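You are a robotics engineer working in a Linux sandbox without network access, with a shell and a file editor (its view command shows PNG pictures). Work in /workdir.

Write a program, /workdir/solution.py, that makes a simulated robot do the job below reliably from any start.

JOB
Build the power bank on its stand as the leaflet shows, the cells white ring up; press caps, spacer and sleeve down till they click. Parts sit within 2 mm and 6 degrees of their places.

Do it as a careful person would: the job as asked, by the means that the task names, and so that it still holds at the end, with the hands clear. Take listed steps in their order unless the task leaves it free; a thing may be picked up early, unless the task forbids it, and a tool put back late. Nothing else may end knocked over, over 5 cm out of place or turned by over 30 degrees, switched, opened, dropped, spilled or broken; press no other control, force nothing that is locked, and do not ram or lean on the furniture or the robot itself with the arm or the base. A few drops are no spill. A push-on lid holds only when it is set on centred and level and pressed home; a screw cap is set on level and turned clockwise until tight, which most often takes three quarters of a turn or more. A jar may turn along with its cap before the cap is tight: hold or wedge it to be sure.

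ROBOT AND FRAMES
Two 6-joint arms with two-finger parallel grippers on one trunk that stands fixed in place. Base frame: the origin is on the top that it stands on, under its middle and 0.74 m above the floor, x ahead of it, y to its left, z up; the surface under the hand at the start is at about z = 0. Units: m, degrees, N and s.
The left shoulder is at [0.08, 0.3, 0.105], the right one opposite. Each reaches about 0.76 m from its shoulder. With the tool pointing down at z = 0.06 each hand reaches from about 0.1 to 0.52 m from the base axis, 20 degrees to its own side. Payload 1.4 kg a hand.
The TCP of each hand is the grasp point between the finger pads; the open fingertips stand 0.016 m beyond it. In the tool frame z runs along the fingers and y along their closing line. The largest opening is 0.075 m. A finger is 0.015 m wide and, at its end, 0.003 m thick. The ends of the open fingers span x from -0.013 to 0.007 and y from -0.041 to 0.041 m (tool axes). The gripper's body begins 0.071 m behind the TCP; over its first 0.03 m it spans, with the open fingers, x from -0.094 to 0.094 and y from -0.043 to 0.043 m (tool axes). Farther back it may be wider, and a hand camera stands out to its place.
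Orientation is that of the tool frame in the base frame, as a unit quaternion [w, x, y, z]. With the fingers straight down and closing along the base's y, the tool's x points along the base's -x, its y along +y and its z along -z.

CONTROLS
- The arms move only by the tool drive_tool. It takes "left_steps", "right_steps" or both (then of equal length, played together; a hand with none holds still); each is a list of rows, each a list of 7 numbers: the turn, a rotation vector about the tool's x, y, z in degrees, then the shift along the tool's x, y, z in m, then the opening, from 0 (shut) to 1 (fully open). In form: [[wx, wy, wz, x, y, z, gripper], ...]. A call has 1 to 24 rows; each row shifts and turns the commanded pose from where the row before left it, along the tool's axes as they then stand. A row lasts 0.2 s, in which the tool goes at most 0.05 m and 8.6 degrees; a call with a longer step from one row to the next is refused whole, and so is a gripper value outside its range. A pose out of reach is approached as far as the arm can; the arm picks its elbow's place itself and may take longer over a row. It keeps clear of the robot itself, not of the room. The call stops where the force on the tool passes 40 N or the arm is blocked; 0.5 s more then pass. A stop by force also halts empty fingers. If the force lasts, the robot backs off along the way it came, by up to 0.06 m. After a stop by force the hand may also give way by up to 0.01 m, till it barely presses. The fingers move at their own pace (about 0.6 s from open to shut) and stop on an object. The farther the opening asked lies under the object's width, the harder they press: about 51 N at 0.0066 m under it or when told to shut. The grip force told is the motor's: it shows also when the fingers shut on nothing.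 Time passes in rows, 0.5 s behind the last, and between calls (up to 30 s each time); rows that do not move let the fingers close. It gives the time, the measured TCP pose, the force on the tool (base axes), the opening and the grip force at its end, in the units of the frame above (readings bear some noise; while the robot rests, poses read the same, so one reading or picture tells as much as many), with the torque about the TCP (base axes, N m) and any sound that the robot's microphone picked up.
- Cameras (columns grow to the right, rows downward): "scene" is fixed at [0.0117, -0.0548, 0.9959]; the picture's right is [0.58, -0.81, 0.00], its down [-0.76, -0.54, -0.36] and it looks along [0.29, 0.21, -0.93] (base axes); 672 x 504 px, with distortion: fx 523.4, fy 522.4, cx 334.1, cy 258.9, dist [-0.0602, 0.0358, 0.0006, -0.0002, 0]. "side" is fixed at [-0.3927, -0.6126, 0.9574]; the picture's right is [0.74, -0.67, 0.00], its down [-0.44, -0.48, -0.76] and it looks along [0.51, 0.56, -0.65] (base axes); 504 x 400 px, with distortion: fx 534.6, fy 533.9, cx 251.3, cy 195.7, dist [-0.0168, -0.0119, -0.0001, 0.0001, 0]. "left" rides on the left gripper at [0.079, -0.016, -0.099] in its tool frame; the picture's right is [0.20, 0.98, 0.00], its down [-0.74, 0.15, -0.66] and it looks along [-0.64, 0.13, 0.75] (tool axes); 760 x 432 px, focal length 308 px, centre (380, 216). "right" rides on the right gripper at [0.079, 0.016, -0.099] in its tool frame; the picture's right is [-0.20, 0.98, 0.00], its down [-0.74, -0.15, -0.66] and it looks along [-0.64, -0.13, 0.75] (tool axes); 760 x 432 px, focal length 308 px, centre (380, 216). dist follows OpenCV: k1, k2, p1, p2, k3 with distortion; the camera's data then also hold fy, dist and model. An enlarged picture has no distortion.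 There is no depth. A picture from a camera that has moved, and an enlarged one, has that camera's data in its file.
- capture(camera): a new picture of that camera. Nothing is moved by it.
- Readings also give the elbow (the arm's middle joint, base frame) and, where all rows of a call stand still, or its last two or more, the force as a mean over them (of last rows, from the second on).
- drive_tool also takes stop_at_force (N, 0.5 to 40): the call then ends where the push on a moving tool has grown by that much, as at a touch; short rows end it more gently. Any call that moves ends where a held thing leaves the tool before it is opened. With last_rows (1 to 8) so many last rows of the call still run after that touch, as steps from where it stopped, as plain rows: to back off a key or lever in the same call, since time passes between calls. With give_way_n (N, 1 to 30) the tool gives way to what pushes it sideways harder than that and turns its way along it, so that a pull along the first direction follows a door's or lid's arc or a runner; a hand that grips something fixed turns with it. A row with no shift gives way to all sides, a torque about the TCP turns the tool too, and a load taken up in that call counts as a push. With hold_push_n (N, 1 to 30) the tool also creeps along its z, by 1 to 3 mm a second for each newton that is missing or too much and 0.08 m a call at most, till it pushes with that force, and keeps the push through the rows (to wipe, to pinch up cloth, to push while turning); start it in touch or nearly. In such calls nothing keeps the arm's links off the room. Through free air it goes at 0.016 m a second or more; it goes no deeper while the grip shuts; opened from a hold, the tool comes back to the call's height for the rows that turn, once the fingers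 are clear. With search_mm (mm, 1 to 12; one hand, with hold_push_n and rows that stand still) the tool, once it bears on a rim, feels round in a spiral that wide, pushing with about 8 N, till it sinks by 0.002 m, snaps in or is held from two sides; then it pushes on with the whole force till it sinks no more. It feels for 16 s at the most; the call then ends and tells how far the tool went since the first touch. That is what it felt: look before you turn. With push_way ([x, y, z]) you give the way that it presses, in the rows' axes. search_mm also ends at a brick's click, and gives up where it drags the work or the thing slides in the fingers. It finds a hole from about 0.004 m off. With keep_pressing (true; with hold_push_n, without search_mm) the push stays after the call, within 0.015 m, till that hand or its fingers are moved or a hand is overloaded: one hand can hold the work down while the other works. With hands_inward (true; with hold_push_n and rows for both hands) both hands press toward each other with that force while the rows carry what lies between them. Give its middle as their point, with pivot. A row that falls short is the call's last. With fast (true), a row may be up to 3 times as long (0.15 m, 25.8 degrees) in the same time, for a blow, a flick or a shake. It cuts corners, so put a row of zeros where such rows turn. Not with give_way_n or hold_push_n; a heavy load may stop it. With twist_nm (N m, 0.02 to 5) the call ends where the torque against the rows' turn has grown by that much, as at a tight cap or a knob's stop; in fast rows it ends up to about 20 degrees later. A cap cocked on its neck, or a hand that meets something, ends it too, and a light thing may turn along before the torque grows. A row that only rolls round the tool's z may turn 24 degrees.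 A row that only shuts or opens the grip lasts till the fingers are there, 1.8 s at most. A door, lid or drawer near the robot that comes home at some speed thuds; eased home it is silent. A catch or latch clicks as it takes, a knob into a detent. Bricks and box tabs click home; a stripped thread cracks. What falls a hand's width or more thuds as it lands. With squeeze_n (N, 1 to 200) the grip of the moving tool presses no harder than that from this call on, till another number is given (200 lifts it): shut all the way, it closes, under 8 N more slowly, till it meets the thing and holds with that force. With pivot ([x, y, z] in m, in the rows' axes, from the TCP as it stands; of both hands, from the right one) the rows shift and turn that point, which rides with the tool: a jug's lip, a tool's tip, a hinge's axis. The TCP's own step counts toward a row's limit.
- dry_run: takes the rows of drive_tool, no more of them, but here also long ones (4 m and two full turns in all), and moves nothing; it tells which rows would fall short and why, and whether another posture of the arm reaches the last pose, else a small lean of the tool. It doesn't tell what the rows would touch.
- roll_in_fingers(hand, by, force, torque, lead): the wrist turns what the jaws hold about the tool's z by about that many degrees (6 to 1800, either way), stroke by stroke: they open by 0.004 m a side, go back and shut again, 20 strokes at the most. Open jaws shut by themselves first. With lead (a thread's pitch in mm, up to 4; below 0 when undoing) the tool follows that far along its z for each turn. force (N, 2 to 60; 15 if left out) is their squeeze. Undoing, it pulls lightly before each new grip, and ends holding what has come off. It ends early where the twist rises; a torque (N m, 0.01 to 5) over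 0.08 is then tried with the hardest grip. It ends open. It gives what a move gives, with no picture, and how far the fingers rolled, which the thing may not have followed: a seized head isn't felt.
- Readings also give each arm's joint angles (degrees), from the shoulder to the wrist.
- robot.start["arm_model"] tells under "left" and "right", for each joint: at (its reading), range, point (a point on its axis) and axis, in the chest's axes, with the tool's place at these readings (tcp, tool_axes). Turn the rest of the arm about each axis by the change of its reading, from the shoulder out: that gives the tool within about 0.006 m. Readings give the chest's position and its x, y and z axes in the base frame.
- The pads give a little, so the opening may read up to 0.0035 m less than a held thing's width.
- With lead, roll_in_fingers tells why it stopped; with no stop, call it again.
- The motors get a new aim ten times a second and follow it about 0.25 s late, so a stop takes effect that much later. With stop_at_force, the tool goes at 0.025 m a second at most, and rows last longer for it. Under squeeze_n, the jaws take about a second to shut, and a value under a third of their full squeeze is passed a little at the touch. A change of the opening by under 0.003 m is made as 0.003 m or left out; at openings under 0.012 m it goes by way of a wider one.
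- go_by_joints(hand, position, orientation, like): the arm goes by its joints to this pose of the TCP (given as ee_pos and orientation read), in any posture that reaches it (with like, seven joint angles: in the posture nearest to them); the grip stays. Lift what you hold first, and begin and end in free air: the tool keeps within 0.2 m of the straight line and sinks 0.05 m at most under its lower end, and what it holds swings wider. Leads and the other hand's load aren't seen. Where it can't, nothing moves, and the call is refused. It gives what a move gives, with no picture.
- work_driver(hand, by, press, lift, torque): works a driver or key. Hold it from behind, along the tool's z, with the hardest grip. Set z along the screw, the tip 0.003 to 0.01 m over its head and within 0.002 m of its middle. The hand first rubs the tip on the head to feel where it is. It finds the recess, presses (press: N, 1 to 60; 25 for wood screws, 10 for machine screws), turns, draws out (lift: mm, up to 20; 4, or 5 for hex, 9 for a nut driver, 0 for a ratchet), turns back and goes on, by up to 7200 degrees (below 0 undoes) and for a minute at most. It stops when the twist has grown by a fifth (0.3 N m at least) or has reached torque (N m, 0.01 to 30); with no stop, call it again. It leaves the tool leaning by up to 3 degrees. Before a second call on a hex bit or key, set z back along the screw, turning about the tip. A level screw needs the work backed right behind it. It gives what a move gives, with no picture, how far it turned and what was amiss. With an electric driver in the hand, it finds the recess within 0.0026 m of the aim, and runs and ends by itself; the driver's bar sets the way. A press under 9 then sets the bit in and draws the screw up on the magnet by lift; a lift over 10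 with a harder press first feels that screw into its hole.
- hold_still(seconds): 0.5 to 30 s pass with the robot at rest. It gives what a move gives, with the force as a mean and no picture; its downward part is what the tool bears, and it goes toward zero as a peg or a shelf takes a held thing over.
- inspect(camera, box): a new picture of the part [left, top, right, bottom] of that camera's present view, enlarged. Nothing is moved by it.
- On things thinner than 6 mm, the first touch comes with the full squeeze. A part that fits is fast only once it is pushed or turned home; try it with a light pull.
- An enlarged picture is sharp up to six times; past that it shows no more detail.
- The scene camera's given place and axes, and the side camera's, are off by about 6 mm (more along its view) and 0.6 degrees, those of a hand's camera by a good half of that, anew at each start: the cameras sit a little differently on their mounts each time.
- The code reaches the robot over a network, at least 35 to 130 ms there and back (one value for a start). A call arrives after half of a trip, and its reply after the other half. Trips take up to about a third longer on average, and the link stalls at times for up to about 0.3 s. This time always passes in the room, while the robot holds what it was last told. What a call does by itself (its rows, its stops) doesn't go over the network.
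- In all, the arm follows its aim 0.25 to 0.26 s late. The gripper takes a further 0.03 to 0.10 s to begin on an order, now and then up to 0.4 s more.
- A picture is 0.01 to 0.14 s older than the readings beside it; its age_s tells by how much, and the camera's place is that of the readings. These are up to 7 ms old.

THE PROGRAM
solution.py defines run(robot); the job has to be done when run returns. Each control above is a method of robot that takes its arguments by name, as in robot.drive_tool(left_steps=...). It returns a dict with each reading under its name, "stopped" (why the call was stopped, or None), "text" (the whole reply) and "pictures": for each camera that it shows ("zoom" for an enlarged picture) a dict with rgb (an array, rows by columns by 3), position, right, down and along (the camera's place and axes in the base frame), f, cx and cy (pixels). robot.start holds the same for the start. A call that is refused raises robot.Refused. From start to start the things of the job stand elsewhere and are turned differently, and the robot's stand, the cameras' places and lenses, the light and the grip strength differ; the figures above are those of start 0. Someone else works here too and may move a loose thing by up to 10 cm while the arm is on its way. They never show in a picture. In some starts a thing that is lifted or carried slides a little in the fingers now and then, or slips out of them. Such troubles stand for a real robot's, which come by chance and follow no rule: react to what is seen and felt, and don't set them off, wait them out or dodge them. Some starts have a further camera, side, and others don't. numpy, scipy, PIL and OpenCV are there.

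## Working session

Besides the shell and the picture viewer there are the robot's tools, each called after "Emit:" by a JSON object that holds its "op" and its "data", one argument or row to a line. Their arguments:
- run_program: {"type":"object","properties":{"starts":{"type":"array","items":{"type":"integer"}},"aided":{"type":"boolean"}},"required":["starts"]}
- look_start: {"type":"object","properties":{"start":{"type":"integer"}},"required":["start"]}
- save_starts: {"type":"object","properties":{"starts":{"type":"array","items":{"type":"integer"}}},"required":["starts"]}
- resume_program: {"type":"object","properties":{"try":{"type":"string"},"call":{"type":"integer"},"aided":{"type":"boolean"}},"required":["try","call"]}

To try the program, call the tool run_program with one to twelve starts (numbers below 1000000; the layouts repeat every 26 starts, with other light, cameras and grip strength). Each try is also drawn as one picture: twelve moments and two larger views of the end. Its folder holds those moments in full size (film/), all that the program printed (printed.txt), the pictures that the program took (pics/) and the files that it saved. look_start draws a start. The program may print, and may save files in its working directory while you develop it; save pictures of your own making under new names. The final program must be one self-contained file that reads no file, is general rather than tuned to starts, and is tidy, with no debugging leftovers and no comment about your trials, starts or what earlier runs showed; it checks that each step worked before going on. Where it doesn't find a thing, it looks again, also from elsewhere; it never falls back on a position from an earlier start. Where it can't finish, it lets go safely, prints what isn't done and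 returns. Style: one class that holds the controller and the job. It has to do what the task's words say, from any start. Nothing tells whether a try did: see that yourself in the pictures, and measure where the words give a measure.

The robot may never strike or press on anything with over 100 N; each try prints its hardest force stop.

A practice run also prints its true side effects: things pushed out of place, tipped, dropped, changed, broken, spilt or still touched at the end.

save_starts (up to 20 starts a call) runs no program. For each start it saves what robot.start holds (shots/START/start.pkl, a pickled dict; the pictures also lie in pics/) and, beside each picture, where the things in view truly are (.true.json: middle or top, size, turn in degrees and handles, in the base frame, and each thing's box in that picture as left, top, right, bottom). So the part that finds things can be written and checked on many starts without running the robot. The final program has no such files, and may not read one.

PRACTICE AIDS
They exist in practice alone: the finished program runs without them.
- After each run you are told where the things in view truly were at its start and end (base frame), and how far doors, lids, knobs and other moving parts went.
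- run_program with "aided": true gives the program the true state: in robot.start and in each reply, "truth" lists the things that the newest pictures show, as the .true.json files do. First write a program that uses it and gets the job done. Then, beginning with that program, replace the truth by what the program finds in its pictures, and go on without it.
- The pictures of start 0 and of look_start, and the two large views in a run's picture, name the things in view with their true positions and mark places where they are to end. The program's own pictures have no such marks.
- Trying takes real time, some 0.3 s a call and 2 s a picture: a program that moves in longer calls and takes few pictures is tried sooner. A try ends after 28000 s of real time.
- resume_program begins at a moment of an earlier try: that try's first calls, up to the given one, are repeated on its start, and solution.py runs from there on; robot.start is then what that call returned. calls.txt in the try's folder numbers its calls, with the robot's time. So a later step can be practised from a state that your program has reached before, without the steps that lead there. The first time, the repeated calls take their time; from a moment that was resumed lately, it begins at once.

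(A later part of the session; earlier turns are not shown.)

```bash
cd /workdir; cat src/i_handle.py | head -330
```

```text
    # ------------------------------------------------------------ handling

    def look(self, hand, things, zoom=True):
        view = self.photograph(hand.camera, things if zoom else ())
        return [self.observe(view, thing) for thing in things]

    def feel(self, view, thing, least, *slips):
        """Observes a held thing that may have slid in the fingers, by so many times the usual slip."""
        return self.observe(view, thing, least, [finger_spread(thing.pose, SLIP * k ** 2) for k in slips])

    def regard(self, hand, X, asides):
        """Takes the held thing to the pose X, or so far aside of it, and looks how it sits in the fingers."""
        thing = hand.held
        postures = [self.posture(hand, shift(z=abs(aside) / 4) @ X @ shift(y=aside) @ inv(thing.pose)) for aside in asides]
        for q in sorted(postures, key=lambda q: excess(0.012 - self.clearance(hand, q), 0.004) + np.abs(q - hand.read).sum()):
            self.travel(hand, q)
            if self.feel(self.photograph(hand.camera, [thing]), thing, 0.68, 0.4, 1.5):
                return
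            if self.feel(self.photograph(hand.camera), thing, 0.75, 2.5):
                return
        raise Trouble(f'the {thing.kind} sits badly in the fingers')

    def watch(self, hand):
        """Looks at the held thing close to its place, where the dark foot cap is lost in its own shadow."""
        thing, guides = hand.held, self.guides(hand.held)
        view = self.photograph(hand.camera, [thing] + guides[:1])
        if thing.kind != 'foot cap':
            self.feel(view, thing, 0.7, 0.05, 1)
        return [self.observe(view, guide) for guide in guides]

    def lose(self, hand):
        thing, hand.held = hand.held, None
        self.miss(thing)

    def unsure(self, thing, across, up, tilt, spin):
        """Widens the estimate of a thing at rest: mm and degrees in the base's axes."""
        X = self.pose(thing)
        self.loosen(thing, level_spread(X, across, across, up, tilt, tilt, 0.01 if thing.kind == 'cell' and X[2, 2] > 0.7 else spin))

    def rise(self, hand, height):
        X = self.pose(hand)
        self.glide(hand, frame(p=height * (EZ if hand.held else upward(X))) @ X, 0.04)

    def hover(self, hand, thing, grip, height):
        """Takes the hand to a height over its grip, and makes sure that the thing is still there."""
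        self.attempt = (hand.name, X := self.pose(thing) @ grip)
        self.park(self.mate(hand))
        heights = height + min(2 * self.doubt(hand, thing), 0.03), height
        q = np.array([self.posture(hand, frame(p=way * h) @ X) for h in heights for way in (upward(X), EZ)])
        self.travel(hand, q[np.minimum(self.clearance(hand, q), 0.004).argmax()])
        if self.doubt(hand, hand.camera) > 0.003:
            self.study_fingers(hand)
        self.unsure(thing, 3, 0.3, 0.2, 3)
        self.confirm(self.photograph(hand.camera), thing)

    def confirm(self, view, thing):
        if not self.observe(view, thing, 0.6, (STILL, level_spread(self.pose(thing), 8, 8, 5, 0.5, 0.5, 3))):
            self.miss(thing)
            thing.tried.append(thing.last)
            raise Trouble(f'the {thing.kind} is not where it was')

    def centre(self, hand, thing, above, within):
        """Brings the open fingers to a pose over the thing, evenly on both sides of it."""
        self.move(hand, [self.posture(hand, above())], 0.3)
        if not self.look(hand, [thing])[0] and thing is not self.mate(hand).held:
            self.confirm(self.photograph(hand.camera, [thing]), thing)
        for _ in range(3):
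            if abs(offset(above(), self.pose(hand))[1]) < within:
                break
            self.approach(hand, self.posture(hand, above()))

    def close_on(self, hand, thing, width, leeway=0.0):
        """Shuts the fingers, and tells whether they have met the thing where it is that wide."""
        self.grip(hand, 0, squeeze_n=thing.part.squeeze)
        self.note('width', thing, self.width(hand))
        hand.bite = self.width(hand)
        return -4 * MM < hand.bite - width < 2 * MM + leeway

    def pick(self, leg):
        hand, thing, entry = leg.hand, leg.thing, leg.grip @ leg.skew
        self.relabel(thing, leg.turn)

        def over(height):
            X = self.pose(thing) @ entry
            return frame(p=height * upward(X)) @ X

        askew = np.abs(rotvec(leg.skew[:3, :3]))
        width = leg.width + askew @ [0.01, 0, 0.02]
        depth = depth_of(self.pose(thing), thing.shape, entry) + askew[0] * width / 2
        q = np.array([self.posture(hand, over(height)) for height in (0, 0.015, 0.03)])
        near = [thing] + self.built() * (thing.parent is self.stand)
        hand.opening = max(width + np.array([0.03, 0.024, 0.019, 0.014]),
                           key=lambda w: min(self.clearance(hand, q, near, w).min(), 0.005) + (0.05 - askew[0]) * w)
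        self.hover(hand, thing, entry, min(depth, 0.04) + 0.03)
        self.centre(hand, thing, lambda: over(depth + 0.012), 0.2 * (hand.opening - width))
        grounded = max(1.5 * MM - tip_height(over(0), hand.opening), 0)
        self.lower(hand, over(grounded), (0.7 if thing.part.thin else 2.5) * MM)
        if grounded > 0.5 * MM:
            self.glide(hand, shift(z=-0.003) @ over(0), 0.012, scatter=None)
        if not self.close_on(hand, thing, leg.width, width - leg.width):
            self.grip(hand, max(self.width(hand), width) + 0.012)
            self.rise(hand, depth + 0.02)
            if thing.strayed:
                self.miss(thing)
            raise Trouble(f'the {thing.kind} was not gripped well')
        halfway = offset(leg.grip, entry) / 2
        X = inv(nudge(leg.grip, halfway + offset(entry, self.relative(thing, hand)[0]) * [1, 0, 1, 0, 1, 0]))
        seated = thing.parent is self.stand
        thing.home = None if seated or thing.strayed or askew.any() else self.pose(thing)
        self.take(hand, thing, X, spread(1, 0.3, 1, 1, 1.5, 0.5) + np.diag(np.r_[0.005 * askew[[0, 0, 0]], askew / 2] ** 2))
        self.rise(hand, 0.025 + seated * thing.part.lead)

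    def rake(self, thing, hand, start, pull):
        """Lowers the closed fingers behind a thing and draws it over the table. As it may tumble, it is looked for anew."""
        hand.opening = 0.0
        self.hover(hand, thing, start, 0.035)
        self.centre(hand, thing, lambda: shift(z=0.02) @ self.pose(thing) @ start, 0.002)
        X = self.pose(thing) @ start
        self.lower(hand, X, 1.5 * MM)
        X = shift(z=-5 * MM * self.flush(thing)) @ X
        self.glide(hand, pull @ X, 0.02, X, scatter=None)
        self.note('raked', offset(pull @ X, self.pose(hand)), self.push(hand) / 1000)
        self.rise(hand, 0.035)
        thing.pose, self.caution = pull @ thing.pose, CAUTION
        self.miss(thing)
        self.look_around(LOOKOUTS[0])

    def take(self, hand, thing, X, cov):
        self.restart(thing, hand, X, finger_spread(X, cov))
        hand.held, thing.tried = thing, []

    def hand_over(self, giver):
        """Turns the held thing over by passing it to the other hand, and gives that hand."""
        thing, taker = giver.held, self.mate(giver)
        X, grip, width = self.meeting(giver)
        self.attempt = (giver.name, X)
        self.travel(giver, self.posture(giver, X))
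        self.feel(self.photograph(giver.camera, [thing]), thing, 0.68, 0.4, 1.5)
        taker.opening = width + 0.024

        def before(distance):
            return self.pose(thing) @ grip @ shift(z=-distance)

        self.travel(taker, self.posture(taker, before(0.07)))
        for hand in self.hands:
            self.loosen(hand, np.diag(np.r_[OFFSETS / 4, np.zeros(6)] ** 2))
        self.look(taker, [thing], zoom=False)
        self.centre(taker, thing, lambda: before(0.025), 0.002)
        self.glide(taker, before(0), 0.015)
        self.look(taker, [thing])
        for _ in range(4):
            miss = offset(before(0), self.pose(taker))
            self.note('met', miss)
            if np.all(np.abs(miss[:3]) < np.array([3, 3, 1.2]) * MM):
                break
            self.approach(taker, self.posture(taker, before(0)))
        X = inv(nudge(grip, offset(before(0), self.pose(taker)) * [1, 0, 1, 0, 1, 0]))
        if not self.close_on(taker, thing, width):
            self.grip(taker, width + 0.024)
            self.glide(taker, before(0.07))
            self.park(taker)
            raise Trouble(f'the {thing.kind} was not taken over')
        giver.held, thing.home = None, None
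        self.take(taker, thing, X, spread(1.5, 0.5, 1.5, 2, 2, 2))
        self.grip(giver, self.width(giver) + 0.016)
        self.glide(giver, self.pose(giver) @ shift(z=-0.07), 0.04)
        self.park(giver)
        return taker

    def set_aside(self, hand):
        """Stands the held thing on the table, from where it can be fetched with a better grip."""
        self.feel(self.photograph(hand.camera), hand.held, 0.68, 0.4, 1.5)
        spot, cost = self.resting_spot(hand)
        if cost > PASSING and hand.held.kind != 'sleeve':
            hand = self.hand_over(hand)
            spot, _ = self.resting_spot(hand)
        self.park(self.mate(hand))
        self.put_down(hand, spot)

    def release(self, hand, parent, gap):
        """Opens the fingers and draws them up till they are clear of the thing."""
        thing, hand.held = hand.held, None
        depth = depth_of(self.pose(thing), thing.shape, inv(thing.pose))
        self.attach(thing, parent)
        self.grip(hand, self.width(hand) + gap)
        self.rise(hand, depth + 0.02)
        return thing

    def put_down(self, hand, spot):
        thing = hand.held
        self.attempt = (hand.name, spot @ inv(thing.pose))
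        self.travel(hand, self.posture(hand, shift(z=0.025) @ spot @ inv(thing.pose)))
        self.feel(self.photograph(hand.camera, [thing]), thing, 0.68, 0.4, 1.5)
        self.glide(hand, shift(z=0.008) @ spot @ inv(thing.pose))
        self.glide(hand, shift(z=-0.005) @ spot @ inv(thing.pose), 0.012, scatter=None)
        X = self.pose(thing)
        self.release(hand, None, 0.012)
        self.settle(hand, thing, shift(*(X - spot)[:2, 3]) @ spot)

    def settle(self, hand, thing, X, doubt=5):
        """Looks where a thing that was let go at the pose X has come to rest, within some mm and degrees of it."""
        self.restart(thing, None, X, STILL)
        self.unsure(thing, doubt, 0.4, 0.3, doubt - 2)
        if not self.look(hand, [thing], zoom=False)[0]:
            self.miss(thing)
            raise Trouble(f'the {thing.kind} is not where it was set down')

    def relabel(self, thing, T):
        """Gives the thing other axes in which it has the same shape."""
        self.redefine(thing, thing.parent, thing.pose @ T, adjoint(inv(T)) @ np.eye(len(self.cov))[thing.slot])

    # ------------------------------------------------------------ the lying sleeve

    def hook(self, hand, sleeve, end, dip, pinch):
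        """Tips up that end of the lying sleeve with one finger, and pinches its wall."""
        hand.opening = BITE * np.tan(DIPS[dip]) + 0.012
        self.hover(hand, sleeve, end @ BEFORE[dip, pinch], 0.03)
        self.centre(hand, sleeve, lambda: self.pose(sleeve) @ end @ BEFORE[dip, pinch], 0.002)
        X = self.pose(sleeve) @ end
        self.glide(hand, X @ HOOKED[dip, pinch], 0.015)
        self.note('hooked', offset(X @ HOOKED[dip, pinch], self.pose(hand)))
        self.follow(hand, [self.posture(hand, X @ hooking(DIPS[dip], share) @ PINCHES[pinch]) for share in eased(16)], None)
        self.grip(hand, 0, squeeze_n=sleeve.part.squeeze)
        self.note('width', sleeve, self.width(hand))
        self.restart(sleeve, hand, inv(end @ RIM @ PINCHES[pinch]), spread(2, 0.5, 3, 2, 3, 1))
        hand.held, hand.bite, sleeve.home = sleeve, 0.0, None
        self.rise(hand, 0.02)
        if not self.feel(self.photograph(hand.camera), sleeve, 0.6, 0, 1):
            self.grip(hand, hand.opening + 0.03)
            self.lose(hand)
            raise Trouble('the sleeve was not caught')

    def lay_down(self, hand, spot, end, dip, pinch):
        """Sets the far edge of the pinched sleeve on the table and lowers it about that edge."""
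        sleeve, X = hand.held, spot @ end
        self.travel(hand, self.posture(hand, shift(z=0.02) @ X @ TIPPED[dip, pinch]))
        self.glide(hand, shift(z=-0.002) @ X @ TIPPED[dip, pinch], 0.02, scatter=None)
        hand.held = None
        self.restart(sleeve, None, spot, STILL)
        self.grip(hand, BITE * np.tan(DIPS[dip]) + 0.012)
        self.follow(hand, [self.posture(hand, X @ hooking(DIPS[dip], share) @ PINCHES[pinch]) for share in 1 - eased(16)], None)
        self.glide(hand, X @ BEFORE[dip, pinch])
        self.rise(hand, 0.03)
        self.settle(hand, sleeve, spot)

    def stand_up(self, sleeve, reluctance):
        """Sets the lying sleeve upright. Where its top end is hard to get at, it is first laid down the other way round."""
        for hand in self.hands:
            self.park(hand)
        self.read_label(self.photograph(self.scene, [sleeve]), sleeve)
        costs = np.array([self.hook_costs(sleeve, self.pose(sleeve) @ end) + extra for end, extra in zip(ENDS, (0, 12 + reluctance))])
        other_end, h, dip, pinch = np.unravel_index(costs.argmin(), costs.shape)
        self.note('HOOK', other_end, h, dip, pinch, costs.min() / 1000, costs[1 - other_end].min() / 1000)
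        hand = self.hands[h]
        self.hook(hand, sleeve, ENDS[other_end], dip, pinch)
        if other_end:
            spot, dip = self.turning_spot(hand, pinch)
            self.lay_down(hand, spot, ENDS[1], dip, pinch)
        else:
            self.set_aside(hand)

    # ------------------------------------------------------------ fitting

    def guides(self, thing):
        """The built parts that show the thing's place: of the cells, the two that are nearest to it."""
        cells = sorted(self.built('cell'), key=lambda t: np.linalg.norm(self.relative(t, thing)[0][:2, 3]))
        return [t for kind in thing.part.guides for t in (cells[:2] if kind == 'cell' else self.built(kind)) if t is not thing]

    def place_of(self, thing, seat, height=0.0):
        """The thing's pose at a height over its seat, going by where the part that takes it really sits."""
        base = self.built(thing.part.guides[0])[0]
        origin, stand = self.pose(base) @ inv(base.seat), self.pose(self.stand)
        axes = stand @ turn(EZ, yaw_of(inv(stand) @ origin)) @ seat
        return frame(axes[:3, :3], apply(origin, seat[:3, 3] + EZ * thing.part.lead)) @ shift(z=height - thing.part.lead)

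    def misfit(self, thing, seat):
        """How far the thing is off its seat: sideways at its worse end, in height, and in tilt."""
        miss = offset(self.place_of(thing, seat), self.pose(thing))
        self.note('misfit', thing, miss)
        return sideways(miss, thing.shape), miss[2], np.linalg.norm(miss[3:5])

    def crossing(self, hand, entry, q):
        """The posture, and the held thing's miss, when the shoulder alone lowers it from q to its entry."""
        q = q.copy()
        for _ in range(3):
            X = forward(hand.base, np.array([q, q + [0, 1e-4, 0, 0, 0, 0]]) + hand.error.sum(0))
            z = (inv(entry) @ X @ hand.held.pose)[:, 2, 3]
            q[1] -= z[0] * 1e-4 / (z[1] - z[0])
        return q, offset(entry, forward(hand.base, q + hand.error.sum(0)) @ hand.held.pose)

    def align(self, hand, seat):
        """Sets all joints but the shoulder for the entry, so that the last descent needs that joint alone.
        Each round turns just the joints whose own scatter is less than the miss that they mend."""
        thing = hand.held
        weights = np.array([1, 1, 0, 0.03, 0.03, lever(thing.shape)]) / MM
        goal = self.posture(hand, self.place_of(thing, seat, thing.part.lead) @ inv(thing.pose))
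        goal[1] -= 0.008 / self.reach(hand)
        for attempt in range(12):
            self.approach(hand, goal)
            self.watch(hand)
            entry = self.place_of(thing, seat, thing.part.lead)
            posture, miss = self.crossing(hand, entry, hand.read)
            self.note('align', thing, miss, sideways(miss, thing.shape))
            if sideways(miss, thing.shape) < (0.7 + 0.05 * attempt) * MM and np.linalg.norm(miss[3:5]) < 1.3 * DEG:
                break
            rates = np.array([self.crossing(hand, entry, hand.read + 1e-3 * e)[1] - miss for e in np.eye(6)]).T / 1e-3
            goal = hand.read + best_turns(rates * weights[:, None], miss * weights)
            gap = (self.crossing(hand, entry, goal)[0][1] - goal[1]) * self.reach(hand)
            if not 0.0055 < gap < 0.013:
                goal[1] += (gap - 0.008) / self.reach(hand)
        return posture[1]

    def push(self, hand):
        return self.reading[hand.name + '_contact_force'][2]

    def sink(self, hand, seat, shoulder):
        """Lowers the held thing by the shoulder, past the given angle, till it is in or bears on something."""
        part = hand.held.part
        way = shoulder - hand.read[1] + part.sink / self.reach(hand)
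        self.follow(hand, hand.read + np.outer(eased(8), SHOULDER_ONLY * way), None)
        for _ in range(8):
            inside = self.misfit(hand.held, seat)[1] < part.lead - part.sink + 0.5 * MM
            if inside or self.push(hand) > (8 if part.sink > 2 * MM else 3):
                break
            self.send(hand, [hand.aim + SHOULDER_ONLY * 0.003 / self.reach(hand)])

    def count_parts(self, view):
        """Makes sure that the parts which are about to be covered are still in their seats."""
        for thing in itertools.chain(*self.uppermost()[:1]):
            fit = self.measure(view, thing, STILL)
```

```bash
cd /workdir; cat src/i_handle.py | tail -n +331
```

```text
            if fit and fit.share > 0.5 and fit.match < 0.3:
                self.miss(thing)
                raise Trouble(f'the {thing.kind} has left its seat')

    def insert(self, hand, seat):
        """Brings the held thing down onto its seat; lifts it again where it lands on a rim."""
        thing, part = hand.held, hand.held.part
        self.attempt = (hand.name, self.place_of(thing, seat) @ inv(thing.pose))
        for _ in range(3):
            self.regard(hand, self.place_of(thing, seat, part.lead + 0.02), (0.065, -0.065))
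            view = self.photograph(hand.camera)
            if thing.kind == 'cell' and thing.strayed and self.read_ends([view], thing):
                raise Trouble('the cell is upside down')
            if not any([self.observe(view, guide, 0.6, (STILL, SHOVE)[:1 + (guide is self.stand)]) for guide in self.guides(thing)]):
                raise Trouble('the stand is not in sight')
            self.count_parts(view)
            self.sink(hand, seat, self.align(hand, seat))
            self.watch(hand)
            aside, height, _ = self.misfit(thing, seat)
            if aside < 1.6 * MM if part.sink <= 2 * MM else aside < 3.5 * MM and height < part.lead - part.sink / 2:
                if part.lead > 0.01:
                    self.glide(hand, self.place_of(thing, seat, -0.004) @ inv(thing.pose), 0.015, scatter=None)
                return
            self.rise(hand, max(part.lead - height, 0) + 0.015)
        raise Trouble(f'the {thing.kind} does not go in')

    def press(self, hand):
        """Sends the command on down past what the tool bears on, till it clicks or pushes hard enough."""
        X, clicks = forward(hand.base, hand.aim), self.clicks
        self.unsure(self.stand, 1, 0, 0, 0.5)
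        try:
            for depth in np.arange(1, 19) * self.give(hand):
                self.send(hand, [inverse(hand.base, shift(z=-depth) @ X)] * 2)
                self.note('press', depth, self.push(hand) / 1000, self.pose(hand)[2, 3])
                if self.clicks > clicks or self.push(hand) > 36:
                    break
            self.send(hand, [inverse(hand.base, shift(z=-d) @ X) for d in np.linspace(depth, 0, 4)[1:]])
        except Trouble:
            if 'force' not in str(self.reading['stopped']):
                raise

    def relax(self, hand):
        """Takes the load off a held part, since a loaded catch would throw it out as the fingers open."""
        self.send(hand, [hand.read + hand.sag - 0.8 * hand.friction * SHOULDER_ONLY] * 2)

    def tap(self, hand, thing, grip, along):
        """Presses a cap home with the fingertips, so far along it from its middle."""
        height, gap = np.multiply(thing.part.press, MM)
        touch = shift(along, 0, height) @ touching(grip)
        self.grip(hand, gap, squeeze_n=20)
        self.glide(hand, shift(z=0.012) @ self.pose(thing) @ touch)
        self.look(hand, self.guides(thing)[:1] + [thing] * (thing.kind != 'foot cap'))
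        self.lower(hand, shift(z=0.002) @ self.pose(thing) @ touch, 0.01)
        self.glide(hand, shift(z=-0.004) @ self.pose(thing) @ touch, 0.012, scatter=None)
        self.press(hand)
        self.rise(hand, 0.03)
        self.grip(hand, 0.045)

    def check(self, hand, thing, seat):
        """Looks whether the thing, let go, is on its seat. The foot cap doesn't show in the stand's dark pocket."""
        self.restart(thing, self.stand, inv(self.pose(self.stand)) @ self.place_of(thing, seat, 1 * MM), STILL)
        self.unsure(thing, 1.5, 2.5, 2, 1.5)
        if thing.kind == 'foot cap':
            return self.look(hand, [self.stand])[0]
        view = self.photograph(hand.camera, self.guides(thing) + [thing])
        for guide in self.guides(thing):
            self.observe(view, guide)
        if not self.observe(view, thing, 0.6, (STILL, spread(5, 5, 5, 6, 5, 0.01 if thing.kind == 'cell' else 5))):
            self.miss(thing)
            raise Trouble(f'the {thing.kind} is not where it was let go')
        return self.on_seat(thing, seat)

    def on_seat(self, thing, seat):
        aside, height, tilt = self.misfit(thing, seat)
        return aside < 2.5 * MM and height < 3 * MM and tilt < 4 * DEG

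    def count_in(self, thing, seat):
        """Takes the thing as fitted; one that has snapped in sits exactly."""
        thing.seat = seat
        if thing.part.press:
            self.restart(thing, self.stand, seat, spread(0.3, 0.3, 0.3, 0.3, 0.2, 0.3))
        else:
            self.attach(thing, self.stand)
            self.expect(self.stand, thing, seat, 0.6, 0.6, 0.6, 1, 0.5, 0.7)

    def fit(self, hand, seat):
        """Fits the held thing. A part that snaps in is home when it has clicked, any other when it is seen to be."""
        thing, part, clicks, grip = hand.held, hand.held.part, self.clicks, inv(hand.held.pose)
        try:
            self.insert(hand, seat)
            if part.press == 'held' and self.clicks == clicks:
                self.press(hand)
            if part.press and self.clicks == clicks:
                self.relax(hand)
            self.release(hand, self.stand, 0.015 if thing.kind == 'board' else 0.007)
        except Trouble:
            if thing.last is None or np.linalg.norm(apply(inv(self.pose(self.stand) @ seat), thing.last)[:2]) > 0.008:
                raise
            print(f'The {thing.kind} has slipped out right over its place.')
            thing.last = None
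            self.grip(hand, 0.045)
            self.rise(hand, 0.025)
        home = self.clicks > clicks or self.check(hand, thing, seat)
        if part.press:
            for along in (0, 0.3, -0.3):
                if home and part.press != 'held' and self.clicks == clicks:
                    self.tap(hand, thing, grip, along * (thing.shape.high[0] - 0.006))
            home = self.clicks > clicks
        self.note('fitted', thing, home, self.clicks - clicks)
        if not home:
            raise Trouble(f'the {thing.kind} is not home')
        self.count_in(thing, seat)

    # ------------------------------------------------------------ the job

    def loose(self, part):
        """The loose parts of a kind; where none is known, it is looked for from ever other places."""
        for bearings in LOOKOUTS:
            if things := [t for t in self.found(part.kind) if t.seat is None]:
                return things
            self.look_around(bearings)
        for thing in self.things:
            thing.tried = []
        self.troubles[len(self.built())] += 3
        raise Trouble(f'no {part.kind} is in sight')

    def fallen_home(self, part):
        """Counts in a stray part that needs no press and is seen to rest on a free seat; tells whether there is one."""
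        for thing, seat in itertools.product(self.loose(part), self.free_seats(part)):
            if thing.strayed and not part.press and self.on_seat(thing, seat):
                self.count_in(thing, seat)
                return True
        return False

    def fetch(self, part):
        """Gets a loose part of this kind into a hand that can fit it; gives the hand and the seat."""
        things = self.loose(part)
        for reluctance in (0, 6, 12, 24, 48, 96):
            if part.kind == 'sleeve' and self.pose(things[0])[2, 2] < 0.7:
                self.stand_up(things[0], 3 * reluctance)
                continue
            leg = min((self.plan(t, reluctance) for t in things), key=lambda leg: leg.cost)
            self.note('plan', leg)
            things = [leg.thing]
            if leg.effort > 18 and (way := self.way_out(leg.thing, leg.effort + 5 - reluctance)):
                self.rake(leg.thing, *way)
                things = self.loose(part)
                continue
            self.pick(leg)
            if leg.seat is not None:
                return leg.hand, leg.seat
            self.set_aside(leg.hand)
        raise Trouble(f'the {part.kind} cannot be brought to the stand')

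    def look_around(self, bearings):
        """Swings the folded arms to the bearings, and looks what has gone from its place and where it is."""
        for hand, bearing in zip(self.hands, bearings):
            self.park(hand, bearing)
        views = [self.kept(self.photograph(hand.camera)) for hand in self.hands] + [self.overview()]
        for thing in self.found():
            if thing is self.stand:
                self.observe(views[-1], thing, 0.7, (STILL, SHOVE, 50 * SHOVE))
            elif thing.parent is None and self.gone(views[-1], thing):
                self.miss(thing)
        self.search(views)
        for thing in self.things:
            if thing.last is not None or thing.pose is None and thing.part.seats:
                self.track_down(thing, views)
        if all(thing.last is None for thing in self.things):
            self.review(views[-1])

    def review(self, overview):
        """Looks, from the top down, whether parts that only rest in their seats have been knocked off."""
        for things in self.uppermost():
            fallen = [thing for thing in things if not self.in_place(thing, overview)]
            for thing in fallen:
                self.miss(thing)
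            if len(fallen) < len(things):
                return

    def let_go(self):
        """Draws the hands back from whatever they are close to, and sets down what they hold."""
        for hand in self.hands:
            if hand.held and self.width(hand) < 0.4 * hand.bite:
                self.lose(hand)
            if self.clearance(hand, hand.read) < 0 < body_room(hand, self.posture(hand, shift(z=0.03) @ self.pose(hand))):
                self.rise(hand, 0.03)
            if hand.held and hand.held.home is None:
                self.set_aside(hand)
            elif hand.held:
                self.put_down(hand, hand.held.home)

    def recover(self):
        """After a trouble: notes the grip that failed, frees the hands, and looks what has changed."""
        self.failures += [self.attempt] * bool(self.attempt)
        self.attempt = None
        self.let_go()
        self.look_around(LOOKOUTS[0])

    def wanted(self):
        """The parts that are still to be fitted, in the leaflet's order."""
        return [part for part in PARTS.values() if len(self.built(part.kind)) < len(part.seats)]

    def build(self):
        calm = True
        while self.wanted():
            part = self.wanted()[0]
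            try:
                if not calm:
                    self.recover()
                    calm = True
                elif not self.fallen_home(part):
                    self.fit(*self.fetch(part))
                    self.caution = CAUTION
                    self.note('done', part)
            except self.setbacks as trouble:
                print(f'{part.kind}: {trouble}')
                self.note('TROUBLE', str(trouble))
                calm = False
                self.troubles[len(self.built())] += 1
                if self.troubles.max() >= 16:
                    raise Trouble(f'the {part.kind} could not be fitted') from trouble

    def withdraw(self):
        """Sets down whatever is still held, and folds the arms away from the stand."""
        for _ in range(3):
            try:
                self.let_go()
                for hand in self.hands:
                    self.park(hand, -45 if self.pose(self.stand)[1, 3] / hand.base[1] > 1.2 else 60)
                return
            except self.setbacks as trouble:
                print(f'withdrawing: {trouble}')

    def note(self, *what):
        pass

    def run(self):
        try:
            self.survey()
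            try:
                self.build()
            finally:
                self.withdraw()
        except self.setbacks as trouble:
            print(f'Giving up: {trouble}.')
        missing = [part.kind for part in self.wanted()]
        print('Not fitted: ' + ', '.join(missing) + '.' if missing else 'The power bank is built.')


def run(robot):
    PowerBankBuilder(robot).run()
```

```bash
cd /workdir; cat src/h_plan.py
```

```text
    # ------------------------------------------------------------ choosing grips

    def joint_costs(self, hand, X, rise):
        """How near to its limits the arm comes as it takes the tool to the poses X, straight down from so much higher."""
        q = np.array([inverse(hand.base, shift(z=z) @ X) for z in {0, rise}]) - hand.error.sum(0)
        room, elbow = slack(q).min(0), np.nan_to_num(q[..., 2]).min(0)
        costs = 50 * (room < 2.5 * DEG) + excess(9 * DEG - room, 4 * DEG) + excess(-35 * DEG - elbow, 10 * DEG)
        costs += excess(-np.sign(hand.base[1]) * np.nan_to_num(q[0, ..., 0]) - 92 * DEG, 7 * DEG)
        for Y in (Y for name, Y in self.failures if name == hand.name):
            costs += 6 * np.exp(-np.sum(((X - Y) / [0.3, 0.3, 0.3, 0.03]) ** 2, (-1, -2)))
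        return costs

    def strain(self, X, rise):
        """For each hand, how awkward it is to work at the poses X."""
        lowest = (X[..., 2, :3] @ HAND_CORNERS.T).min(-1) + X[..., 2, 3]
        shared = (np.arccos(np.clip(-X[..., 2, 2], -1, 1)) / (22 * DEG)) ** 2 + excess(0.012 - lowest, 0.002)
        radii = [np.linalg.norm(X[..., :2, 3] - hand.base[:2], axis=-1) for hand in self.hands]
        return np.array([shared + self.joint_costs(hand, X, rise) + excess(0.17 - radius, 0.04) + excess(radius - 0.33, 0.12)
                         for hand, radius in zip(self.hands, radii)])

    def crowding(self, X, rise, costs, near, widths):
        """The costs of the tool poses X, raised for the lack of room round the hand when it is so wide open."""
        limit = min(150, costs.min() + 50)
        for hand, cost in zip(self.hands, costs):
            usable = cost < limit
            for width in np.unique(np.broadcast_to(widths, cost.shape)[usable]):
                these = usable & (widths == width)
                q = np.stack([inverse(hand.base, shift(z=z) @ X[these]) for z in {0, rise}]) - hand.error.sum(0)
                room = self.clearance(hand, q, near, width).min(0)
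                cost[these] += excess(0.004 - room, 0.004) + excess(-room, 0.002)
            cost[~usable] += 300
        return costs

    def free_seats(self, part):
        """The seats that a kind of part has still to fill, each both ways round."""
        filled = [t.seat[0, 3] for t in self.built(part.kind)]
        return np.array([seat @ flip for seat in part.seats if seat[0, 3] not in filled for flip in FLIPS])

    def seat_costs(self, thing):
        """The free seats, and their costs by hand and grip. A row fills toward the camera."""
        part, seats = thing.part, self.free_seats(thing.part)
        filled = np.array([t.seat[0, 3] for t in self.built(part.kind)])
        X = self.pose(self.stand) @ seats[:, None] @ part.grips[part.fitting]
        costs = np.full((2, len(seats), len(part.grips)), np.inf)
        costs[..., part.fitting] = self.crowding(X, part.lead, self.strain(X, part.lead + 0.012),
                                                 self.built() + [thing], part.widths[part.fitting])
        for k, seat in enumerate(seats):
            ahead = -seat[0, 0] * (filled - seat[0, 3]) > 0
            behind = -seat[0, 0] * (seats[::2, 0, 3] - seat[0, 3]) < 0
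            costs[:, k] += (3 * ahead.any() + behind.sum()) * (part.kind == 'cell')
        return seats, costs

    def table_room(self, thing, places):
        """How much bare table the thing has round it at each of the poses."""
        outline = placed(places, load_balls(np.eye(4), thing.shape))
        outline[..., 2] = 0.005
        bare = distance_transform_edt(~binary_opening(self.cards, np.ones((3, 3)))) * GRID
        room = np.minimum(room_distance(self.room(), outline), room_distance(bare[..., None], outline))
        room = np.minimum(room, mount_distance(outline) - 0.025)
        for other in self.found():
            if other is not thing:
                margin = 0.01 * (other.shape.high[2] > 0.05 or other is self.stand)
                room = np.minimum(room, self.distance(other, outline) - margin)
        return room.min(1)

    def free_spots(self, thing, rests):
        """Poses for the thing on the bare table, the place that each belongs to, and a cost for tightness and detour."""
        points = FEET[::5, ::5].reshape(-1, 3)
        points = points[(points[:, 0] > 0.1) & (points[:, 0] < 0.44) & (np.abs(points[:, 1] - 0.12) < 0.45)]
        places = np.array([shift(*point) @ rest for point in points for rest in rests])
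        room = self.table_room(thing, places)
        poses = [(k, places[k] @ T) for k in np.flatnonzero(room > 0.012) for T in symmetries(thing.kind, places[k])]
        if not poses:
            raise Trouble(f'there is no room to set the {thing.kind} down')
        owners = np.array([k for k, _ in poses], int)
        detour = sum(np.linalg.norm(places[:, :2, 3] - self.pose(end)[:2, 3], axis=1) for end in (thing, self.stand))
        return np.array([X for _, X in poses]), owners, excess(0.04 - room[owners], 0.012) + 4 * detour[owners]

    def pinching(self, thing, X):
        """For each grip, the cost of fingertips that would close on something under the thing, or come down on it."""
        def depth(widths, back):
            tips = X[..., :3, 3] + X[..., :3, 2] * (TIP - back) + np.multiply.outer([-0.5, 0.5], X[..., :3, 1] * widths[:, None])
            return -np.min([self.distance(other, tips) for other in self.found() if other is not thing], (0, 1))

        closed, opened = depth(thing.part.widths, 0), depth(thing.part.widths + 0.021, 4 * MM)
        return np.minimum(excess(closed, 0.5 * MM), 20) + np.minimum(excess(opened, 0.5 * MM), 30)

    def pick_costs(self, thing, poses, skews):
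        """How awkward it is to pick the thing up, by hand, pose of the thing, skew of the fingers and grip.
        A thin edge that lies right on the table only stays in the fingers when it is taken at its middle."""
        part, top = thing.part, apply(self.pose(thing), thing.shape.corners)[:, 2].max()
        X = poses[:, None, None] @ part.grips @ SKEWS[:skews, None]
        costs = self.strain(X, 0.025) + part.costs + SKEW_COSTS[:skews, None] + self.pinching(thing, X)
        costs += excess(-MM - tip_height(X, part.widths), MM) + excess(tip_height(X, -part.widths) + 3 * MM - top, 0.5 * MM)
        if self.flush(thing) and self.pose(thing)[2, 2] > 0.7:
            costs += (part.widths > 0.015) * (10 * part.costs + (X[..., 2, 0] / 0.15) ** 2)
        return self.crowding(X, 0.025, costs, [thing] + self.built() * (thing.parent is self.stand), part.widths + 0.014)

    def flush(self, thing):
        """Whether a thing's edge hardly stands up from the table."""
        return apply(self.pose(thing), thing.shape.bodies[0][0])[:, 2].max() < 4.5 * MM and thing.shape.high[0] > 0.02

    def plan(self, thing, reluctance=0):
        """How to pick a thing up, all that follows counted in: hand, turn of its axes, grip, the skew of the
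        fingers, and the seat if it can go straight there. The reluctance is an extra cost of any detour."""
        part, turns = thing.part, symmetries(thing.kind, self.pose(thing))
        seats, sets = self.seat_costs(thing)
        direct = sets.min(1)
        for skews in (1, 1 if thing.kind == 'cell' else len(SKEWS)):
            picks = self.pick_costs(thing, self.pose(thing) @ turns, skews)
            straight = picks[:, :, 0] + direct[:, None]
            if straight.min() < 9:
                break
        onward = np.full_like(direct, PASSING + direct.min())
        if straight.min() > 9:
            upright = part.upright
            relays = self.relays(thing, part.grips[upright], picks.min((1, 2))[:, upright], direct[:, upright])[1]
            onward[:, upright] = np.minimum(onward[:, upright], relays.min(1))
        total = picks + onward[:, None, None] + reluctance
        total[:, :, 0] = np.minimum(total[:, :, 0], straight)
        h, t, s, k = np.unravel_index(total.argmin(), total.shape)
        fumbles = sum(self.distance(thing, X[:3, 3]) < 0.025 for _, X in self.failures)
        return Record(thing=thing, hand=self.hands[h], turn=turns[t], grip=part.grips[k], width=part.widths[k],
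                      skew=SKEWS[s], cost=total.min(), effort=picks[h, t, s, k] + 6 * fumbles,
                      seat=seats[sets[h, :, k].argmin()] if straight.min() == total.min() else None)

    def way_out(self, thing, limit):
        """The best way, if one costs less than the limit, to rake a low thing with the closed fingers to where it
        is easy to grip however it then is turned: the hand, its pose behind the thing, and the shift."""
        X, fingers, best = self.pose(thing), placed(RAKES, CLOSED_FINGERS), None
        corners, middle = apply(X, thing.shape.corners), apply(X, thing.shape.middle) * [1, 1, 0]
        if corners[:, 2].min() > 3 * MM or corners[:, 2].max() > 0.03:
            return None
        for way in (rot(EZ * a * DEG) @ EX for a in range(0, 360, 15)):
            ahead = np.where(fingers[..., 2] < corners[:, 2].max() + 2 * MM, fingers @ way, -1).max(1)
            starts = RAKES.copy()
            starts[:, :3, 3] += middle + np.outer(((corners - middle) @ way).min() - ahead - 5 * MM, way)
            slant = (ahead / 0.01) ** 2 + 40 * (1 - (unit(RAKES[:, :2, 1]) @ way[:2]) ** 2)
            costs = self.crowding(starts, 0.03, self.strain(starts, 0.03) + slant, [thing], 2 * MM)
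            chosen = np.argsort(costs.min(0))[:20]
            for length in (0.06, 0.1, 0.14):
                path = np.array([frame(p=way * along) for along in np.linspace(0, length, 6)])
                passes, room = path[1:, None] @ starts[chosen], self.table_room(thing, path @ X)
                total = costs[:, chosen] + excess(min(room[0], 0.008) - room.min(), 3 * MM) + excess(0.04 - room[-1], 0.015) + 15 * length
                if total.min() < limit:
                    ends = np.array([flat(*middle + way * length, a * DEG) @ frame(p=-middle) @ X for a in range(0, 360, 45)])
                    total += self.pick_costs(thing, ends, 1).min((0, 2, 3)).reshape(2, -1).min(0).clip(0, 40).mean()
                    total += self.crowding(passes, 0.03, self.strain(passes, 0.03) / 2, [thing], 2 * MM).max(1)
                if total.min() < limit:
                    h, k = np.unravel_index(total.argmin(), total.shape)
                    limit, best = total.min(), (self.hands[h], inv(X) @ starts[chosen[k]], path[-1])
        self.note('WAYOUT', thing, limit / 1000, best and best[0].name, best and best[2][:3, 3])
        return best

    def relays(self, thing, grips, picks, direct):
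        """Spots at which the thing may change hands or grips, up to twice, and the cost from there on by hand
        and grip. The room round the hand is only worked out for the places that would be chosen."""
        rests = [turn(EZ, a * DEG) for a in range(0, 1 if thing.kind == 'cell' else 180, 30)]
        if self.pose(thing)[2, 2] < 0.7 and thing.kind in ('cell', 'dust cap'):
            rests += [turn(EZ, a * DEG) @ thing.part.rests[1] for a in range(0, 360, 30)]
        spots, owners, tight = self.free_spots(thing, rests)
        X = spots[:, None] @ grips
        costs, checked = self.strain(X, 0.025), set()
        for _ in range(25):
            onward = direct
            for _ in range(2):
                resting = np.full(owners.max() + 1, np.inf)
                np.minimum.at(resting, owners, (costs + onward[:, None]).min((0, 2)))
                relays = costs + (resting[owners] + tight + 6)[:, None]
                onward = np.minimum(direct, relays.min(1))
            place = owners[(relays + picks[:, None]).min((0, 2)).argmin()]
            if place in checked:
                break
            checked.add(place)
            here = owners == place
            costs[:, here] = self.crowding(X[here], 0.025, costs[:, here], [thing], thing.part.widths.max() + 0.014)
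        return spots, relays

    def resting_spot(self, hand):
        """Where to stand the held thing so that it can be fetched again, and the cost of that detour."""
        thing, upright, h = hand.held, hand.held.part.upright, int(hand is self.hands[1])
        grips = np.vstack([thing.part.grips[upright], [inv(thing.pose)]])
        picks, direct = np.full((2, 2, len(grips)), np.inf)
        picks[h, -1], direct[:, :-1] = 0, self.seat_costs(thing)[1].min(1)[:, upright]
        spots, relays = self.relays(thing, grips, picks, direct)
        return spots[relays[h, :, -1].argmin()], relays[h, :, -1].min() - direct.min()

    def meeting(self, giver):
        """The giver's pose in the air at which the other hand can take the held thing from above, and that hand's grip and width."""
        thing, part, taker = giver.held, giver.held.part, self.mate(giver)
        turns = symmetries(thing.kind, np.eye(4))
        grips = (turns[:, None] @ part.grips[part.fitting] @ shift(z=0.1 * thing.shape.high[0])).reshape(-1, 4, 4)
        widths = np.tile(part.widths[part.fitting], len(turns))
        theirs, costs = hand_balls(giver, self.width(giver)), []
        for grip, width in zip(grips, widths):
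            ours = np.vstack([hand_balls(taker, width + wider) for wider in (0, 0.012, 0.024)])
            apart = np.linalg.norm(placed(thing.pose @ grip, ours)[:, None] - theirs[:, :3], axis=-1)
            gap = (apart - ours[:, 3:].sum(1)[:, None] - theirs[:, 3:].sum(1)).min()
            costs.append(excess(0.008 - gap, 0.003) + excess(np.arccos(np.clip(-grip[2, 2], -1, 1)), 15 * DEG))
        chosen = np.argsort(costs)[:40]
        X = MEETINGS[:, None] @ thing.pose @ grips[chosen]
        costs = np.take(costs, chosen) + self.joint_costs(giver, MEETINGS, 0)[:, None] + np.maximum(
            self.joint_costs(taker, X, 0), self.joint_costs(taker, X @ shift(z=-0.07), 0))
        best = np.unravel_index(np.argsort(costs, None)[:3000], costs.shape)
        for hand, poses in ((giver, MEETINGS[best[0]]), (taker, X[best])):
            q = inverse(hand.base, poses) - hand.error.sum(0)
            room = self.clearance(hand, q, width=OPEN)
            costs[best] += excess(0.03 - room, 0.01) + excess(-room, 0.002) + np.sum(np.nan_to_num(q) ** 2, 1)
        m, k = (index[costs[best].argmin()] for index in best)
        self.note('meeting', MEETINGS[m][:3, 3], costs[m, k] / 1000, grips[chosen[k]][:3, 3])
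        if costs[m, k] > 60:
            raise Trouble(f'the {thing.kind} cannot change hands')
        return MEETINGS[m], grips[chosen[k]], widths[chosen[k]]

    def hook_costs(self, sleeve, X):
        """By hand, dip and pinch, the cost of hooking the top end of the sleeve as it lies at pose X."""
        costs = np.maximum(self.strain(X @ BEFORE, 0.03), self.strain(X @ TIPPED, 0.02)) + HOOK_COSTS
        for poses in (X @ BEFORE, X @ HOOKED):
            costs = self.crowding(poses, 0.02, costs, [sleeve], 0.034)
        return costs

    def turning_spot(self, hand, pinch):
        """Where and with which dip to lay down the sleeve, pinched at its foot, so that its top can be hooked."""
        sleeve, h = hand.held, int(hand is self.hands[1])
        spots, _, tight = self.free_spots(sleeve, [turn(EZ, a * DEG) @ sleeve.part.rests[1] for a in range(0, 360, 30)])
        here = self.strain(spots[:, None] @ ENDS[1] @ HOOKED[:, pinch], 0.06)[h] + HOOK_COSTS[:, pinch]
        there = self.strain(spots[:, None] @ HOOKED[1], 0.06) + HOOK_COSTS[1]
        options = []
        for k in np.argsort(here.min(1) + there.min((0, 2)) + tight)[:16]:
            costs = self.hook_costs(sleeve, spots[k] @ ENDS[1])[h, :, pinch]
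            options.append((costs.min() + self.hook_costs(sleeve, spots[k]).min() + tight[k], k, costs.argmin()))
        cost, k, dip = min(options)
        self.note('turning', spots[k][:3, 3], cost / 1000)
        return spots[k], dip
```

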